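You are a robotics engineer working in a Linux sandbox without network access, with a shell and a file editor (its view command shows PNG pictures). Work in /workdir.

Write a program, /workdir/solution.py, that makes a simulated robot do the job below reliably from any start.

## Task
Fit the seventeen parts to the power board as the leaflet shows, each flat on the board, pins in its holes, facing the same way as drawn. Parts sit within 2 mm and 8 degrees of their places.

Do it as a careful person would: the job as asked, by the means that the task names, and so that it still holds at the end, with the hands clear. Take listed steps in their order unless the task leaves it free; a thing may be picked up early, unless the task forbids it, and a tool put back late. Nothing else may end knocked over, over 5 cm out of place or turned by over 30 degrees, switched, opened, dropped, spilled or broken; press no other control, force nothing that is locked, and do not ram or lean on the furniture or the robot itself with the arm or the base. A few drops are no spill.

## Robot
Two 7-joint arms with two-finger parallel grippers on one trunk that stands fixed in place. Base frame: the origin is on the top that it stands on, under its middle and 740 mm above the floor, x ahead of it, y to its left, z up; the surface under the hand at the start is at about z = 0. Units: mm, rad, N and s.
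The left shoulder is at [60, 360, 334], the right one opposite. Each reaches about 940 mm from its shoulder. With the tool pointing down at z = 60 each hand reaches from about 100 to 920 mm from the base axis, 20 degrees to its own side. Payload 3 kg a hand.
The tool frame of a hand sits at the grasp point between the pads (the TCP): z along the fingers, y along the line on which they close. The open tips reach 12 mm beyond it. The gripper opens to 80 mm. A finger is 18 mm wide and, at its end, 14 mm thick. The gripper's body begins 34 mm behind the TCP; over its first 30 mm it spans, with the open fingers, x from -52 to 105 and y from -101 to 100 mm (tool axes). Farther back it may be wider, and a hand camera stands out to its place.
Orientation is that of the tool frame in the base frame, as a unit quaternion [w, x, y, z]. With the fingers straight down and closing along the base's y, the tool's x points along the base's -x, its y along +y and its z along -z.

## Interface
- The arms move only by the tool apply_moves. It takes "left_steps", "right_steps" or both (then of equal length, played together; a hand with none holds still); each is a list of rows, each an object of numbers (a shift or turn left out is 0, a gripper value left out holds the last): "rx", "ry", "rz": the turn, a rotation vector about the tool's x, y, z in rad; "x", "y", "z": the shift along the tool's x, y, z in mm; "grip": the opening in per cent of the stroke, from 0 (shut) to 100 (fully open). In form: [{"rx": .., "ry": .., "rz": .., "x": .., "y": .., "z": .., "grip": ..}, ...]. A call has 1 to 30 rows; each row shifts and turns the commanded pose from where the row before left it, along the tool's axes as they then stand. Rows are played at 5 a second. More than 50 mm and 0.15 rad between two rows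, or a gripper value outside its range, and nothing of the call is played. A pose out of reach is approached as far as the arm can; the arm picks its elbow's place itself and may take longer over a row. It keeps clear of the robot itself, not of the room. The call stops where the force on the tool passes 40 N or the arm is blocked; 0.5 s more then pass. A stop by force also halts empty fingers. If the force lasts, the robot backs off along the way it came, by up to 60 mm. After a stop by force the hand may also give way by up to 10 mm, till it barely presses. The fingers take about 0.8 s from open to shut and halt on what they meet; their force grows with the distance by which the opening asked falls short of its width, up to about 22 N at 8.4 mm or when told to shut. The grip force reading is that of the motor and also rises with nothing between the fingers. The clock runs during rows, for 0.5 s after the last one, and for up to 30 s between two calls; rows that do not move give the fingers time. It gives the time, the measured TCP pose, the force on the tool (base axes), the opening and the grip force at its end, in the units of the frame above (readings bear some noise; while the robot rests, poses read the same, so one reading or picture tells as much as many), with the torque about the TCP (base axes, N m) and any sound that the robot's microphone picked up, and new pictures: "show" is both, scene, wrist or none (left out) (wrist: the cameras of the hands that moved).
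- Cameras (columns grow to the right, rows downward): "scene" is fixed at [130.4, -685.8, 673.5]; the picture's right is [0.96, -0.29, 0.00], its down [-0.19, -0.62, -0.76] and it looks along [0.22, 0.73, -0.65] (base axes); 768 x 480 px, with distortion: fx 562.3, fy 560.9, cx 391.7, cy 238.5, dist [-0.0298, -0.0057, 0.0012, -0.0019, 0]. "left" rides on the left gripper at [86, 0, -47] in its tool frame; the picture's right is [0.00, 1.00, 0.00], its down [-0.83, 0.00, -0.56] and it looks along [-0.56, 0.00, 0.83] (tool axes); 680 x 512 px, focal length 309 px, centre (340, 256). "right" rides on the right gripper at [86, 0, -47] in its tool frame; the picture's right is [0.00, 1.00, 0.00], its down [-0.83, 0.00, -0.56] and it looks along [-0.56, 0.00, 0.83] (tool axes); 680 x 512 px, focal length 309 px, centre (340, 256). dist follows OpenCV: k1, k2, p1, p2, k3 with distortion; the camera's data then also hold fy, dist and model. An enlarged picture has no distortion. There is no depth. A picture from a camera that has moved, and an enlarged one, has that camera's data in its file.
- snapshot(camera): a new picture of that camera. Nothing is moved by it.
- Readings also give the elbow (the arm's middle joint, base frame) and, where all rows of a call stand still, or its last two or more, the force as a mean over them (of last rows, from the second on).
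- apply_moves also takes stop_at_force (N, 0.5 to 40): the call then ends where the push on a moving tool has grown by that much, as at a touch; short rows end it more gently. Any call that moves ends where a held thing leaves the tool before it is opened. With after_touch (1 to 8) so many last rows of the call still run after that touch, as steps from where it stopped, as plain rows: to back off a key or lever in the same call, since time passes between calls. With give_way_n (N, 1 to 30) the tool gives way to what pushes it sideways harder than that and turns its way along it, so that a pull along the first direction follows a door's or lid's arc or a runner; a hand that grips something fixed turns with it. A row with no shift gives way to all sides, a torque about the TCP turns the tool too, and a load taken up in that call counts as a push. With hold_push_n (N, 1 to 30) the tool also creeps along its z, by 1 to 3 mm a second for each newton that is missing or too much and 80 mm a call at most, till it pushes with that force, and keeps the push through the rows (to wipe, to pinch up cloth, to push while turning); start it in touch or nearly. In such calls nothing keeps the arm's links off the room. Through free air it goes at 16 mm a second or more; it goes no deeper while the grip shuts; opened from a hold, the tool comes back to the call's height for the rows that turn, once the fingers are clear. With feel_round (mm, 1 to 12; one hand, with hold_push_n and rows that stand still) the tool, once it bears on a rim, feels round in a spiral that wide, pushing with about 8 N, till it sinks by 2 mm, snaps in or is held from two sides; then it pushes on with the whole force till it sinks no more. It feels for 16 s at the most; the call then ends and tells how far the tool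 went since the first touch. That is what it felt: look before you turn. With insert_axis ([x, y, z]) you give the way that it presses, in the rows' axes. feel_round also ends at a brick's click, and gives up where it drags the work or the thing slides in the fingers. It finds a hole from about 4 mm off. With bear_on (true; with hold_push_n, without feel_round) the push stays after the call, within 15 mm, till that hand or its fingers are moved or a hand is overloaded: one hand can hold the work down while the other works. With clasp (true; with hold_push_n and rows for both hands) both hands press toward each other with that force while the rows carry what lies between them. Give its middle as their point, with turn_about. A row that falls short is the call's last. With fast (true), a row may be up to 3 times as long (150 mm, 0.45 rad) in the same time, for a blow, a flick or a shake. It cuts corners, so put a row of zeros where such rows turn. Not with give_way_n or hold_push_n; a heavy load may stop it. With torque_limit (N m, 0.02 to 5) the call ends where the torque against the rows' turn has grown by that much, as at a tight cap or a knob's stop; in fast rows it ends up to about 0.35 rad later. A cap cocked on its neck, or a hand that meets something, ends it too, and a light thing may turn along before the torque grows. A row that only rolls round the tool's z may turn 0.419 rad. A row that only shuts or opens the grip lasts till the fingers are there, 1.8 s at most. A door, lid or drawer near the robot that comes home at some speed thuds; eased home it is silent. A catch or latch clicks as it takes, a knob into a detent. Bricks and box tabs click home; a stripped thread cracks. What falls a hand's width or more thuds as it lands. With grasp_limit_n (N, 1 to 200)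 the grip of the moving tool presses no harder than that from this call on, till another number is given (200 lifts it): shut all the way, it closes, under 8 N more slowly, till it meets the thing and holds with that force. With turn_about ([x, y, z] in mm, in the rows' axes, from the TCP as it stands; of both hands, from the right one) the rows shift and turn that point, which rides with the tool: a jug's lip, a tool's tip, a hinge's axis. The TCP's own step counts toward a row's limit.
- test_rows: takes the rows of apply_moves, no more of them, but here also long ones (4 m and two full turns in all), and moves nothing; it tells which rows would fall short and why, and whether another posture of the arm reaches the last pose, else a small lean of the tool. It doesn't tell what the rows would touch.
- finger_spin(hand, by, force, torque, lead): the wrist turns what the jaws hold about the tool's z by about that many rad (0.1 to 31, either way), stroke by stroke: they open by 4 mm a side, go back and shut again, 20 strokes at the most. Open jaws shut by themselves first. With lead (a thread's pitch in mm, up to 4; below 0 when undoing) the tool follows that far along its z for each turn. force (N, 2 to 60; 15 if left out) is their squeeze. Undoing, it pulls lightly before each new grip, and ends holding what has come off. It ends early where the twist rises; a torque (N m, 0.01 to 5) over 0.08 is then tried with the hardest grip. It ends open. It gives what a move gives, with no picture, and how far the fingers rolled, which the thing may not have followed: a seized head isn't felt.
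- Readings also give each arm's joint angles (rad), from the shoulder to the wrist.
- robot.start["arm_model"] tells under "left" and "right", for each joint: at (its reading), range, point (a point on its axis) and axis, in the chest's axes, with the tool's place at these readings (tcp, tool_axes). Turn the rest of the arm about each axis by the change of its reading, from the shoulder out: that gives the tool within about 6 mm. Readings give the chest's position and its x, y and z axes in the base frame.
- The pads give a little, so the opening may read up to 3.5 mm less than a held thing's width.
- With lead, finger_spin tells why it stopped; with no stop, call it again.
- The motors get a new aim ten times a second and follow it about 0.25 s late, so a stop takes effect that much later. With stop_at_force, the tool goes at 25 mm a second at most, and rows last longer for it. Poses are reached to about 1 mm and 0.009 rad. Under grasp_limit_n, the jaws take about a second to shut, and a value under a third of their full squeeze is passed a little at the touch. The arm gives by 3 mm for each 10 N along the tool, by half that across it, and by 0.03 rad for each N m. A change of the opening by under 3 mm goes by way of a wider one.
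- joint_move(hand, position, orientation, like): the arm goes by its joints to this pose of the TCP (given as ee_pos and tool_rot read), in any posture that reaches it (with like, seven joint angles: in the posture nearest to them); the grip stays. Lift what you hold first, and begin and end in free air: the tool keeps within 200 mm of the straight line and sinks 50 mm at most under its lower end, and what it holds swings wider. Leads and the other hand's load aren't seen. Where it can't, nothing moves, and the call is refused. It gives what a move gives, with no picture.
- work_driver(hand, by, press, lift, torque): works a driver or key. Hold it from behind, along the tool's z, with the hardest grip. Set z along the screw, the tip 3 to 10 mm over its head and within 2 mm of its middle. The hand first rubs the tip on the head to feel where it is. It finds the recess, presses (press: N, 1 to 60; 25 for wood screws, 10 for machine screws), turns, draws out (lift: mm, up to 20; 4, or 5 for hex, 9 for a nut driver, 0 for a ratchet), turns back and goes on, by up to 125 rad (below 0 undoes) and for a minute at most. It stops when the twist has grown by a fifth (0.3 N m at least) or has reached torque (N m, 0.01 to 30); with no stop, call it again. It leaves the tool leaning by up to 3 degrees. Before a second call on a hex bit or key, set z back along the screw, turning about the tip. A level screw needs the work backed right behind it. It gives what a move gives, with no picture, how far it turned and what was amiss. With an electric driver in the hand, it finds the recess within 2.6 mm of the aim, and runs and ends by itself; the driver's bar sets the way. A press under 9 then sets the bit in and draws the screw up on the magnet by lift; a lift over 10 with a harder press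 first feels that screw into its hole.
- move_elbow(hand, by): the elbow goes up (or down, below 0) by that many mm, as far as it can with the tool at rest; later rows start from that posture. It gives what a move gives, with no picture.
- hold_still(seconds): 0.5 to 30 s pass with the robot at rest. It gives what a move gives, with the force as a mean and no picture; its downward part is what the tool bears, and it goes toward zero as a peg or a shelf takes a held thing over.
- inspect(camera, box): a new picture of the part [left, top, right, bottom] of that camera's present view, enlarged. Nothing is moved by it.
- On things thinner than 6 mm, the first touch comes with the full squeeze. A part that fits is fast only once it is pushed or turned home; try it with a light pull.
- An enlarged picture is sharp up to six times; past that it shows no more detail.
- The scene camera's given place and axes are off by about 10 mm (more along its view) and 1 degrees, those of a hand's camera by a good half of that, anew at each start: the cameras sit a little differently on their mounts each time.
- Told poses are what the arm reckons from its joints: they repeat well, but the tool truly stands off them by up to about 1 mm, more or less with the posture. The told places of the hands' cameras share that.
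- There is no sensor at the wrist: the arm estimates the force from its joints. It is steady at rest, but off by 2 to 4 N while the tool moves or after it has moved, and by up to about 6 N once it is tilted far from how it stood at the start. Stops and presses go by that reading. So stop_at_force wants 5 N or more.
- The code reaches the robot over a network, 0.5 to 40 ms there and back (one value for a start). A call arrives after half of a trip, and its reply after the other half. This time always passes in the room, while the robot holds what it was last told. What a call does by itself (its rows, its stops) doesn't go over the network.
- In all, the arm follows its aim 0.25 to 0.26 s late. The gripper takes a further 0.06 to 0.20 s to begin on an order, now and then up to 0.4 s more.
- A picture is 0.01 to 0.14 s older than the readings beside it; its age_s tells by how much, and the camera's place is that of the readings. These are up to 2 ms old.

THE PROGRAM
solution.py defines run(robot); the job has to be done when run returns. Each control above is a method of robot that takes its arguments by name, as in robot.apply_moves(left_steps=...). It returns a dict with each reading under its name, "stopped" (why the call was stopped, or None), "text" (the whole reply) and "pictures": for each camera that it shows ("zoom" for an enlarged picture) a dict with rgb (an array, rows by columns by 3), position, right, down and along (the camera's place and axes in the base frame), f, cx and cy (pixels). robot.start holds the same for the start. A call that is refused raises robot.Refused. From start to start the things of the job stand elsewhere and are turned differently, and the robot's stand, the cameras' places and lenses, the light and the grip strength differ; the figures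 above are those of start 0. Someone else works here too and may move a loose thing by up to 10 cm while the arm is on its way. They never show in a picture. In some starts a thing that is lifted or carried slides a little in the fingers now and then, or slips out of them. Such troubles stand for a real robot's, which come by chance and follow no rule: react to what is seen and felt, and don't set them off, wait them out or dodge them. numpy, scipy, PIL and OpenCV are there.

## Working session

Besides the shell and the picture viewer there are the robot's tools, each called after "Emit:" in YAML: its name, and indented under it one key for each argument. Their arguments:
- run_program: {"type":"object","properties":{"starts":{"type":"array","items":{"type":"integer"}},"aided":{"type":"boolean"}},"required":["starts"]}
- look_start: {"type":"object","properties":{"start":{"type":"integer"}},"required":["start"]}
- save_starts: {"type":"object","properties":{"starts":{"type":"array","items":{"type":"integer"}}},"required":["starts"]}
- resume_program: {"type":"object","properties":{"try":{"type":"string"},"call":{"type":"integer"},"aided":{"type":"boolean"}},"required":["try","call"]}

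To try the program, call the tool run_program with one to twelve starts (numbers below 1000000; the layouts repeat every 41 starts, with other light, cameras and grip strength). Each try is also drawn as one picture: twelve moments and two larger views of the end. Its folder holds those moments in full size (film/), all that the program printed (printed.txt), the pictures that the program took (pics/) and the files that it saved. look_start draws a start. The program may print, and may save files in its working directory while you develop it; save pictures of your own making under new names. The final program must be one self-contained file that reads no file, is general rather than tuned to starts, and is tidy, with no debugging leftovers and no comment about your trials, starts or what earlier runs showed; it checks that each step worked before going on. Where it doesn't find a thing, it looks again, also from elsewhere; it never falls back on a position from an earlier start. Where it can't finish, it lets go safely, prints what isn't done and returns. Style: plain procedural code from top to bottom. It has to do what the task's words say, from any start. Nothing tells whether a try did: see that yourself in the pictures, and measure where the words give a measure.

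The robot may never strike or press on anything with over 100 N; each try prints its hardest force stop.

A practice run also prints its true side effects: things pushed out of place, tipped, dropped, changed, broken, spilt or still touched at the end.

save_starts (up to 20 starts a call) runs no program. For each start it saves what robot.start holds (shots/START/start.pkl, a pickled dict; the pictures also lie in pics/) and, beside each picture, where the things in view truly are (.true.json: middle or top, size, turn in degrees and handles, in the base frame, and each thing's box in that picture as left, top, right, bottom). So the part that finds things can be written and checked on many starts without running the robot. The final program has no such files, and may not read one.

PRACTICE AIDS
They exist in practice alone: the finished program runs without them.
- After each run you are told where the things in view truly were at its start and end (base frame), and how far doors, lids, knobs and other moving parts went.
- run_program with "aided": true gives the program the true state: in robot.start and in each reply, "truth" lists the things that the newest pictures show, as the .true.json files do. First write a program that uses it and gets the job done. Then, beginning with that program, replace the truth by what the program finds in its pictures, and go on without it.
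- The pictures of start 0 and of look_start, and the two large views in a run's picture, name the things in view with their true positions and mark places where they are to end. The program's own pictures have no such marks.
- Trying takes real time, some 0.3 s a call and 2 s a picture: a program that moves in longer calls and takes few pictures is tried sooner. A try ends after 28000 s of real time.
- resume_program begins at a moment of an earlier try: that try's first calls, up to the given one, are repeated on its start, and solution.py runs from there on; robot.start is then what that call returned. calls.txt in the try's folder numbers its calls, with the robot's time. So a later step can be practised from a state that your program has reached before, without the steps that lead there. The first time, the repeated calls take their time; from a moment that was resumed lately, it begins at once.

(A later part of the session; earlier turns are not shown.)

```bash
cd /workdir; wc -l src/* dev/*; cat src/00_head* src/10_geom* src/20_arm*
```

```text
    58 src/00_head.py
    92 src/10_geom.py
   288 src/20_arm.py
   162 src/30_models.py
   321 src/40_vision.py
   203 src/50_look.py
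   121 src/55_find.py
   297 src/60_plan.py
   231 src/70_handle.py
    31 src/80_run.py
    55 dev/base.py
    15 dev/cal0.py
    29 dev/cal1.py
    66 dev/cal2.py
     1 dev/cal_start0.pkl
    84 dev/dbg.py
    52 dev/dims.py
    19 dev/dims2.py
     6 dev/ed.py
    13 dev/exp.py
    16 dev/kin.py
     3 dev/lg.sh
    56 dev/lib.py
    21 dev/meas.py
     2 dev/mk.sh
    16 dev/mont.py
    23 dev/t1.py
    13 dev/t2.py
    26 dev/t3.py
    20 dev/t4.py
    16 dev/t5.py
    20 dev/t6.py
    18 dev/t7.py
  2394 total
"""Fits the seventeen parts to the power board in the leaflet's order.

The hand cameras find the board, the foam pads, the leaflet and the parts by matching small solid models to the
pictures. A part that does not stand on its pins is first stood up on a foam pad. It is then lined up over its holes
by sight, pressed home and checked. Lengths are in mm, angles in rad, and a pose is a 4 x 4 matrix in the base frame.
"""
import functools
import itertools
from types import SimpleNamespace

import cv2
import numpy as np
from scipy.optimize import least_squares
from scipy.spatial import ConvexHull
from scipy.spatial.transform import Rotation

DEGREE = np.pi / 180
HANDS = ("left", "right")
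SIDE = {"left": 1, "right": -1}

# The leaflet's steps: the kind of part and its place on the board. A fitted part's axes are those of the board.
STEPS = [
    [("buzzer", 58, 0), ("white socket", 95, -29), ("red socket", 95, -58)],
    [("terminal block", -92, -52), ("terminal block", -16, -52), ("terminal block", -54, -52)],
    [("relay", -92, -3), ("relay", -54, -3), ("relay", -16, -3)],
    [("choke", 22, -3), ("film capacitor", 22, -48), ("film capacitor", 54, -48)],
    [("transformer", 22, 46), ("can capacitor", 97, 9), ("can capacitor", 75, 49)],
    [("heat sink", -88, 48), ("heat sink", -34, 48)],
]
PLACES = [place for step in STEPS for place in step]
# The places for which each of the two foam pads has holes.
KITS = [
    [("heat sink", -47.1, 52.4), ("heat sink", 4.9, 52.4), ("transformer", 54.8, 50.4), ("relay", -51.2, 0.4),
     ("relay", -9.2, 0.4), ("relay", 32.8, 0.4), *[("terminal block", x, -51.6) for x in (-49.3, -4.3, 40.7)]],
    [("can capacitor", -48.4, 50.4), ("can capacitor", 1.6, 50.4), ("choke", 49.6, 50.4), ("buzzer", 39.6, 0.4),
     ("film capacitor", -50.4, 0.4), ("film capacitor", -10.4, 0.4), ("white socket", -40.3, -51.6),
     ("red socket", 14.7, -51.6)],
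]
PINS = {
    "buzzer": [(-5, 0), (5, 0)],
    "white socket": [(-8, 0), (8, 0)],
    "red socket": [(-4, 0), (4, 0)],
    "terminal block": [(-7.5, 0), (7.5, 0)],
    "relay": [(0, -11), (-3.75, 11), (3.75, 11)],
    "choke": [(-7.5, -5), (7.5, -5), (-7.5, 5), (7.5, 5)],
    "film capacitor": [(0, -11), (0, 11)],
    "transformer": [(-12, -9), (12, -9), (-6, 9), (6, 9)],
    "can capacitor": [(0, -5), (0, 5)],
    "heat sink": [(-12.5, 0), (12.5, 0)],
}
PIN_LENGTH = 4.5
BOARD_TOP = 24.0
FOAM_TOP = 18.0

# What the program knows at present: filled in by run().
cell = SimpleNamespace()


# ---------------------------------------------------------------- geometry

def frame(place=(0, 0, 0), turn=(0, 0, 0)):
    """Poses from places and rotation vectors."""
    place, turn = np.broadcast_arrays(np.asarray(place, float), np.asarray(turn, float))
    poses = np.zeros(place.shape[:-1] + (4, 4))
    poses[..., :3, :3] = Rotation.from_rotvec(turn.reshape(-1, 3).copy()).as_matrix().reshape(place.shape + (3,))
    poses[..., :3, 3] = place
    poses[..., 3, 3] = 1
    return poses


def spin(axis, angles):
    """Turns about the x (0), y (1) or z (2) axis."""
    return frame(turn=np.multiply.outer(angles, np.eye(3)[axis]))


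def inverse(poses):
    return np.linalg.inv(poses)


def apply(poses, points):
    """The points, given in the axes of each pose, in the outer axes."""
    points = np.asarray(points)
    if points.ndim == 1:
        return poses[..., :3, :3] @ points + poses[..., :3, 3]
    return points @ poses[..., :3, :3].swapaxes(-1, -2) + poses[..., None, :3, 3]


def length(vectors):
    return np.linalg.norm(vectors, axis=-1)


def unit(vectors):
    return vectors / np.maximum(length(vectors), 1e-9)[..., None]


def turn_of(pose):
    return Rotation.from_matrix(pose[..., :3, :3]).as_rotvec()


def apart(first, second):
    """The distance and the angle between poses."""
    trace = (first[..., :3, :3] * second[..., :3, :3]).sum((-1, -2))
    return length(first[..., :3, 3] - second[..., :3, 3]), np.arccos(np.clip((trace - 1) / 2, -1, 1))


def grid(*values):
    """Every combination of the given values, one in a row."""
    return np.array(list(itertools.product(*values)), float)


def box(xs, ys, zs, pose=np.eye(4), margin=0.0):
    """A box that spans the given ranges in the axes of the pose and is rounded outward by the margin."""
    spans = np.array([xs, ys, zs], float)
    return pose @ frame(spans.mean(1)), np.abs(spans[:, 1] - spans[:, 0]) / 2, margin


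def stacked(boxes):
    return [np.array(column) for column in zip(*boxes)]


def point_gaps(points, boxes):
    """The distance from each point to each box."""
    poses, halves, margins = stacked(boxes)
    into = inverse(poses)
    beyond = [np.maximum(np.abs(points @ into[:, axis, :3].T + into[:, axis, 3]) - halves[:, axis], 0) for axis in range(3)]
    return np.sqrt(sum(np.square(beyond))) - margins


def box_gaps(poses, riders, boxes, far=30.0):
    """For each pose, the least gap between the boxes that ride with it and each of the fixed boxes."""
    own, own_halves, own_margins = stacked(riders)
    fixed, halves, margins = stacked(boxes)
    moved = poses[:, None] @ own
    rough = point_gaps(moved[..., :3, 3].reshape(-1, 3), boxes).reshape(len(poses), len(riders), len(boxes))
    at, rider, other = np.nonzero(rough - (length(own_halves) + own_margins)[:, None] < far)
    relative = inverse(fixed)[other] @ moved[at, rider]
    spans = halves[other] + np.einsum("nij,nj->ni", np.abs(relative[:, :3, :3]), own_halves[rider])
    near = (np.abs(relative[:, :3, 3]) - spans).max(1) - margins[other] - own_margins[rider] < far
    at, rider, other, relative = at[near], rider[near], other[near], relative[near]
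    turned = relative[:, :3, :3].swapaxes(1, 2)
    plain = np.broadcast_to(np.eye(3), turned.shape)
    crossed = unit(np.cross(plain[:, :, None], turned[:, None]).reshape(-1, 9, 3) + 1e-7)
    axes = np.concatenate([plain, turned, crossed], 1)
    spans = np.abs(axes) @ halves[other, :, None] + np.abs(axes @ relative[:, :3, :3]) @ own_halves[rider, :, None]
    parted = (np.abs(axes @ relative[:, :3, 3:]) - spans).max((1, 2), initial=-np.inf)
    gaps = np.full((len(poses), len(boxes)), far)
    np.minimum.at(gaps, (at, other), parted - margins[other] - own_margins[rider])
    return gaps


# ---------------------------------------------------------------- the arms

# For each joint, its place in the axes of the link before it and the axis that it turns about.
CHAIN = [((0, 0, 0), 2), ((0, 0, 0), 1), ((0, 0, 316), 2), ((82.5, 0, 0), 1), ((-82.5, 0, 384), 2), ((0, 0, 0), 1),
         ((-88, 0, 207.1), 2)]
JOINT_LOW = np.array([-2.862, -1.728, -2.862, 0.105, -2.862, -0.576, -3.648])
JOINT_HIGH = np.array([2.862, 1.728, 2.862, 3.037, 2.862, 3.124, 2.077])
PARKED = np.array([-0.7, -0.6, 0.0, 2.1, 0.0, 1.64, -0.7])
POSTURES = np.array([[0.0, -0.2, 0.0, 2.3, 0.0, 1.0, 0.0], [-0.85, -1.0, 1.5, 2.6, 1.2, 1.2, 0.0],
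                     [0.85, -1.0, -1.5, 2.6, -1.2, 1.2, 0.0]])
# Balls round the right arm, whose mirror image the left one is: the link, the place in its axes and the radius.
ARM_BALLS = np.array([(2, 0, 0, -45, 68), (3, 0, 55, 0, 62), (3, 0, -55, 0, 62), (3, -60, 0, 60, 75),
                      (4, 0, 0, -260, 62), (4, 0, 0, -190, 65), (4, 0, 60, -120, 50), (4, 0, 85, -55, 45),
                      (4, 0, 75, 0, 58), (4, 0, 0, 0, 58), (5, -88, 0, -25, 56), (5, -88, 0, 35, 50)], float)
FINGERS_DOWN = np.diag([-1.0, 1.0, -1.0, 1.0])
CAMERA_MOUNT = frame((86, 0, -48), Rotation.from_euler("xyz", (-34.2, 0, 90), degrees=True).as_rotvec())
FULL_OPENING = 80.0
PAD_HALF_WIDTH, PAD_BACK, PAD_TIP = 9.0, -7.0, 12.0


def joint_senses(hand):
    return np.array([-SIDE[hand] if axis == 2 else 1 for _, axis in CHAIN])


def links(hand, joints):
    """The poses of the seven links; the last one is the tool's."""
    angles = np.asarray(joints, float) * joint_senses(hand)
    pose, poses = frame((60, 360 * SIDE[hand], 334)), []
    for index, (place, axis) in enumerate(CHAIN):
        one, two = (axis + 1) % 3, (axis + 2) % 3
        step = np.zeros(angles.shape[:-1] + (4, 4))
        step[..., one, one] = step[..., two, two] = np.cos(angles[..., index])
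        step[..., two, one] = np.sin(angles[..., index])
        step[..., one, two] = -step[..., two, one]
        step[..., axis, axis] = step[..., 3, 3] = 1
        step[..., :3, 3] = place
        pose = pose @ step
        poses.append(pose)
    return np.stack(poses, -3)


def joint_room(joints):
    return np.minimum(joints - JOINT_LOW, JOINT_HIGH - joints)


def solve_joints(hand, goals, joints, rounds=24):
    """Joint angles for the tool poses, found from the given ones and kept off their limits, and which are good."""
    joints = np.array(np.broadcast_to(joints, (len(goals), 7)), float)
    middle = (JOINT_LOW + JOINT_HIGH) / 2
    for left in range(rounds, 0, -1):
        poses = links(hand, joints)
        tip = poses[:, 6]
        axes = np.stack([poses[:, i, :3, axis] for i, (_, axis) in enumerate(CHAIN)], 1) * joint_senses(hand)[:, None]
        rates = np.concatenate([np.cross(axes, tip[:, None, :3, 3] - poses[:, :, :3, 3]) / 300, axes], 2)
        error = np.hstack([(goals - tip)[:, :3, 3] / 300, turn_of(goals[:, :3, :3] @ tip[:, :3, :3].swapaxes(1, 2))])
        nearness = np.maximum(0.45 - joint_room(joints), 0)
        ease = np.sign(middle - joints) * nearness * (left > 4)
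        wanted = error - np.einsum("nji,nj->ni", rates, ease)
        normal = rates.swapaxes(1, 2) @ rates + 0.002 * np.eye(6)
        change = ease + (rates @ np.linalg.solve(normal, wanted[..., None]))[..., 0]
        joints += change / np.maximum(np.abs(change).max(1, keepdims=True) / 0.5, 1)
        joints = (joints - middle + np.pi) % (2 * np.pi) - np.pi + middle
    return joints, (length(error) < 0.004) & (joint_room(joints).min(1) > 0.07)


def first_guesses(hand, goals, before):
    """For each tool pose, the joint angles before it and those with the elbow up, swung in and swung out."""
    offset = goals[:, :2, 3] - (60, 360 * SIDE[hand])
    guesses = np.repeat(POSTURES[None], len(goals), 0)
    guesses[..., 0] -= SIDE[hand] * np.arctan2(offset[:, 1], offset[:, 0])[:, None]
    rest = inverse(links(hand, guesses)[..., 6, :, :]) @ goals[:, None]
    guesses[..., 6] = -SIDE[hand] * np.arctan2(rest[..., 1, 0] - rest[..., 0, 1], rest[..., 0, 0] + rest[..., 1, 1])
    return np.concatenate([np.broadcast_to(before, (len(goals), 1, 7)), guesses], 1)


def finger_boxes(opening, width=None):
    """Boxes round both fingers in the tool's axes, over their way from the opening to the width."""
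    outer, inner = opening / 2, (opening if width is None else width) / 2
    boxes = []
    for side in spin(2, [0, np.pi]):
        slant = side @ frame((0, outer + 12.8, -14.7), (36 * DEGREE, 0, 0))
        boxes += [box((-PAD_HALF_WIDTH, PAD_HALF_WIDTH), (inner, outer + 14.3), (PAD_BACK, PAD_TIP), side),
                  box((-10, 10), (-6, 6), (-12, 8), slant, 0.5),
                  box((-11, 11), (outer + 10.5, outer + 25.5), (-35, -22), side, 1.0)]
    return boxes


def hand_boxes(opening, width=None):
    """Boxes round the fingers, the gripper's body and the camera in the tool's axes."""
    stalk = frame((91.5, 0, -66.5), (0, -34 * DEGREE, 0))
    return finger_boxes(opening, width) + [
        box((-18, 18), (-103, 103), (-62, -35.5), margin=4.0), box((-30, 30), (-103, 103), (-105, -55), margin=5.0),
        box((-52, -30), (-16, 16), (-82, -44.5), margin=2.5), box((-75, 12), (-12.5, 12.5), (-12, 12), stalk, 2.5),
        box((-25, 25), (-75, 75), (-140, -120), margin=25.0)]


def arm_gaps(hand, joints, boxes):
    """The least gap between the arm's links and the boxes, for each set of joint angles."""
    poses = links(hand, joints)[:, ARM_BALLS[:, 0].astype(int)]
    centres = (poses[..., :3, :3] @ (ARM_BALLS[:, 1:4] * (1, -SIDE[hand], 1))[..., None])[..., 0] + poses[..., :3, 3]
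    return (point_gaps(centres, boxes).min(-1) - ARM_BALLS[:, 4]).min(-1)


def furniture():
    """Boxes round the table, the wall behind it, the stand between the arms and the arms' own feet."""
    boxes = [box((-400, 1200), (-1500, 1500), (-100, 0)), box((cell.wall, 1200), (-1500, 1500), (0, 2000)),
             box((-30, 30), (-30, 30), (0, 28), margin=22.0), box((-110, 73), (-27, 27), (90, 108), margin=3.0),
             box((-15, 15), (-15, 15), (0, 1500), margin=12.0)]
    for hand in HANDS:
        foot = frame((60, 360 * SIDE[hand], 0))
        boxes += [box((-80, 0), (-4, 4), (0, 40), foot, 74.0), box((-150, -20), (-95, 95), (0, 25), foot),
                  box((0, 0), (0, 0), (0, 334), foot, 66.0), box((0, 0), (0, 0), (300, 350), foot, 128.0)]
    return boxes


def all_but(part):
    return [thing for thing in cell.fixtures + cell.parts if thing is not part]


def obstacles(part=None):
    """Boxes round all that is known to be there, but for the given part."""
    return furniture() + cell.unknown + [(thing.pose @ pose, half, margin + thing.doubt)
                                         for thing in all_but(part) for pose, half, margin in BOUNDS[thing.kind]]


def postures(hand, goals, boxes, before=None):
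    """For each tool pose, the best joint angles that keep the arm clear, and their cost; infinite where none do."""
    before = joints_of(hand) if before is None else before
    guesses = first_guesses(hand, goals, before)
    joints, good = solve_joints(hand, np.repeat(goals, guesses.shape[1], 0), guesses.reshape(-1, 7))
    good &= (arm_gaps(hand, joints, boxes) > 12) & (joints[:, 3] > 0.65)
    costs = (0.5 * np.abs(joints - before).max(1) + 0.6 * np.abs(joints[:, 4]) + 4 * np.maximum(1.0 - joints[:, 3], 0)
             + 25 * (np.maximum(0.35 - joint_room(joints), 0) ** 2).sum(1)
             + 3 * np.maximum(np.abs(joints[:, [0, 2]]) - 1.5, 0).sum(1))
    costs = np.where(good, costs, np.inf).reshape(len(goals), -1)
    for pose in cell.barred[hand]:
        distance, angle = apart(goals, pose)
        costs += 12 * np.exp(-(distance / 60) ** 2 - (angle / 0.6) ** 2)[:, None]
    other_foot = length(apply(goals, (0, 0, -60))[:, :2] - (60, -360 * SIDE[hand]))
    costs += np.maximum(270 - other_foot, 0)[:, None] / 8
    return joints.reshape(guesses.shape)[np.arange(len(goals)), costs.argmin(1)], costs.min(1)


# ---------------------------------------------------------------- moving

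def tool(hand):
    """The tool's pose as it was last read."""
    w, x, y, z = cell.reading[hand + "_tool_rot"]
    return frame(cell.reading[hand + "_ee_pos"], Rotation.from_quat((x, y, z, w)).as_rotvec())


def joints_of(hand):
    return np.array(cell.reading[hand + "_joint angles"], float)


def width_of(hand):
    return cell.reading[hand + "_grip_width"]


def settle(hand, goal):
    """Notes what the arm is now aiming at, and tells whether it got to the goal."""
    distance, angle = apart(tool(hand), goal)
    arrived = not cell.reading["stopped"] and distance < 4 and angle < 0.04
    cell.aim[hand] = goal if arrived else tool(hand)
    return arrived


def rows_between(start, goal, step):
    turn, shift = turn_of(inverse(start) @ goal), goal[:3, 3] - start[:3, 3]
    count = int(min(np.ceil(max(length(shift) / step, length(turn) / 0.12, 1)), 30))
    rows = []
    for index in range(count):
        axes = (start @ frame(turn=turn * index / count))[:3, :3]
        rows.append(dict(zip(("x", "y", "z", "rx", "ry", "rz"), (np.r_[shift @ axes, turn] / count).tolist())))
    return rows


def slide(hand, goal, step=35.0, **options):
    """Moves the tool in a straight line, and tells whether it got there."""
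    cell.reading = cell.robot.apply_moves(**{hand + "_steps": rows_between(cell.aim[hand], goal, step)}, **options)
    return settle(hand, goal)


def set_grip(hand, opening):
    row = {"grip": float(np.clip(100 * opening / FULL_OPENING, 0, 100))}
    cell.reading = cell.robot.apply_moves(**{hand + "_steps": [row]})
    settle(hand, cell.aim[hand])


def is_clear(hand, start, end):
    """Whether the arm, the hand and what it holds keep off everything on the straight way between two postures."""
    load = cell.load[hand]
    boxes, riders = obstacles(load), hand_boxes(width_of(hand))
    if load is not None:
        riders += [(load.in_hand @ pose, half, 4.0) for pose, half, _ in BOUNDS[load.kind]]
    swing = np.abs(end - start).max()
    share = np.linspace(0, 1, int(swing / 0.07) + 6)
    joints = start + share[:, None] * (end - start)
    gaps = np.minimum(box_gaps(links(hand, joints)[:, 6], riders, boxes).min(1), arm_gaps(hand, joints, boxes) + 8)
    needed = np.minimum(gaps[0] + 15 * swing * share, gaps[-1] + 15 * swing * (1 - share)) - 2
    return np.all(gaps > np.minimum(needed, 16))


def low_way(hand, end):
    """Postures a short way apart, in which the tool keeps near the straight line and no higher than it needs to."""
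    start = joints_of(hand)
    first, last = links(hand, [start, end])[:, 6, :3, 3]
    share = np.linspace(0, 1, int(max(length(last - first) / 75, np.abs(end - start).max() / 0.6)) + 2)[:, None]
    joints, line = start + share * (end - start), first + share * (last - first)
    for rise, bulge in itertools.product((0, 25, 50, 90, 150), (0, 0.5, 1)):
        goals = links(hand, joints)[:, 6]
        goals[:, :3, 3] = line + (goals[:, :3, 3] - line) * (bulge, bulge, 0) + (0, 0, rise)
        way, good = solve_joints(hand, goals, joints, 4)
        way = [start, *way, end] if rise else list(way)
        if good.all() and all(is_clear(hand, *leg) for leg in zip(way, way[1:])):
            return way[1:]
    return None


def find_way(hand, end):
    """Postures to pass, so that the hand and what it holds get to the end without touching anything."""
    start = joints_of(hand)
    ends = np.array([start, end] * 2)
    raised = frame([(0, 0, 70)] * 2 + [(0, 0, 200)] * 2) @ links(hand, ends)[:, 6]
    lifted, good = solve_joints(hand, raised, ends)
    headings = [np.clip(posture[0] + 0.6 * posture[2], -1.2, 0.9) for posture in (start, end)] + [0.0]
    high = [np.r_[heading, -0.45, 0, 2.15, 0, 1.45, roll] for heading in headings for roll in (start[6], end[6])]
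    nodes = [start, end, *lifted[good], *high]
    routes = [(0, *via, 1) for count in range(5) for via in itertools.permutations(range(2, len(nodes)), count)]
    times = np.abs(np.array(nodes)[:, None] - nodes).max(2) + 0.5
    clear = {}
    for route in sorted(routes, key=lambda route: sum(times[leg] for leg in zip(route, route[1:]))):
        legs = list(zip(route, route[1:]))
        for leg in legs:
            if leg not in clear and all(clear.get(other, True) for other in legs):
                clear[leg] = is_clear(hand, nodes[leg[0]], nodes[leg[1]])
        if all(clear.get(leg) for leg in legs):
            return [nodes[index] for index in route[1:]]
    return None


def swing_to(hand, end):
    """Goes straight to a posture by the joints, in stages where the tool would stray far from a straight line."""
    share = np.linspace(0, 1, 9)[:, None]
    joints = joints_of(hand) + share * (end - joints_of(hand))
    poses = links(hand, joints)[:, 6]
    path = poses[:, :3, 3]
    strays = length(path - path[0] - share * (path[-1] - path[0])).max() > 160
    if not strays and path[:, 2].min() > min(path[0, 2], path[-1, 2]) - 35:
        x, y, z, w = Rotation.from_matrix(poses[-1, :3, :3]).as_quat().tolist()
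        try:
            cell.reading = cell.robot.joint_move(hand=hand, position=path[-1].tolist(), orientation=[w, x, y, z],
                                                 like=end.tolist())
            return settle(hand, poses[-1])
        except cell.robot.Refused:
            if np.abs(end - joints[0]).max() < 0.7:
                return False
    return swing_to(hand, joints[4]) and swing_to(hand, end)


def travel(hand, end):
    """Takes the arm to a posture through free air, low and slowly if it holds a part; tells whether it got there."""
    way = cell.load[hand] and low_way(hand, end) or find_way(hand, end)
    if way and all(swing_to(hand, posture) for posture in way):
        return True
    if not cell.reading["stopped"]:
        cell.barred[hand].append(links(hand, end)[6])
    return False


def park(hand):
    return apart(tool(hand), links(hand, PARKED)[6])[0] < 10 or travel(hand, PARKED)


def go(hand, end):
    """Takes the other arm out of the way and this one to a posture."""
    return park(HANDS[1 - HANDS.index(hand)]) and travel(hand, end)


def draw_back(hand):
    """Lifts the hand over all that stands on the table and brings it in toward its shoulder."""
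    goal = cell.aim[hand].copy()
    goal[2, 3] = max(goal[2, 3], 430)
    slide(hand, goal)
    outward = np.r_[goal[:2, 3] - (60, 360 * SIDE[hand]), 0]
    slide(hand, frame(unit(outward) * 400 - outward) @ goal)
```

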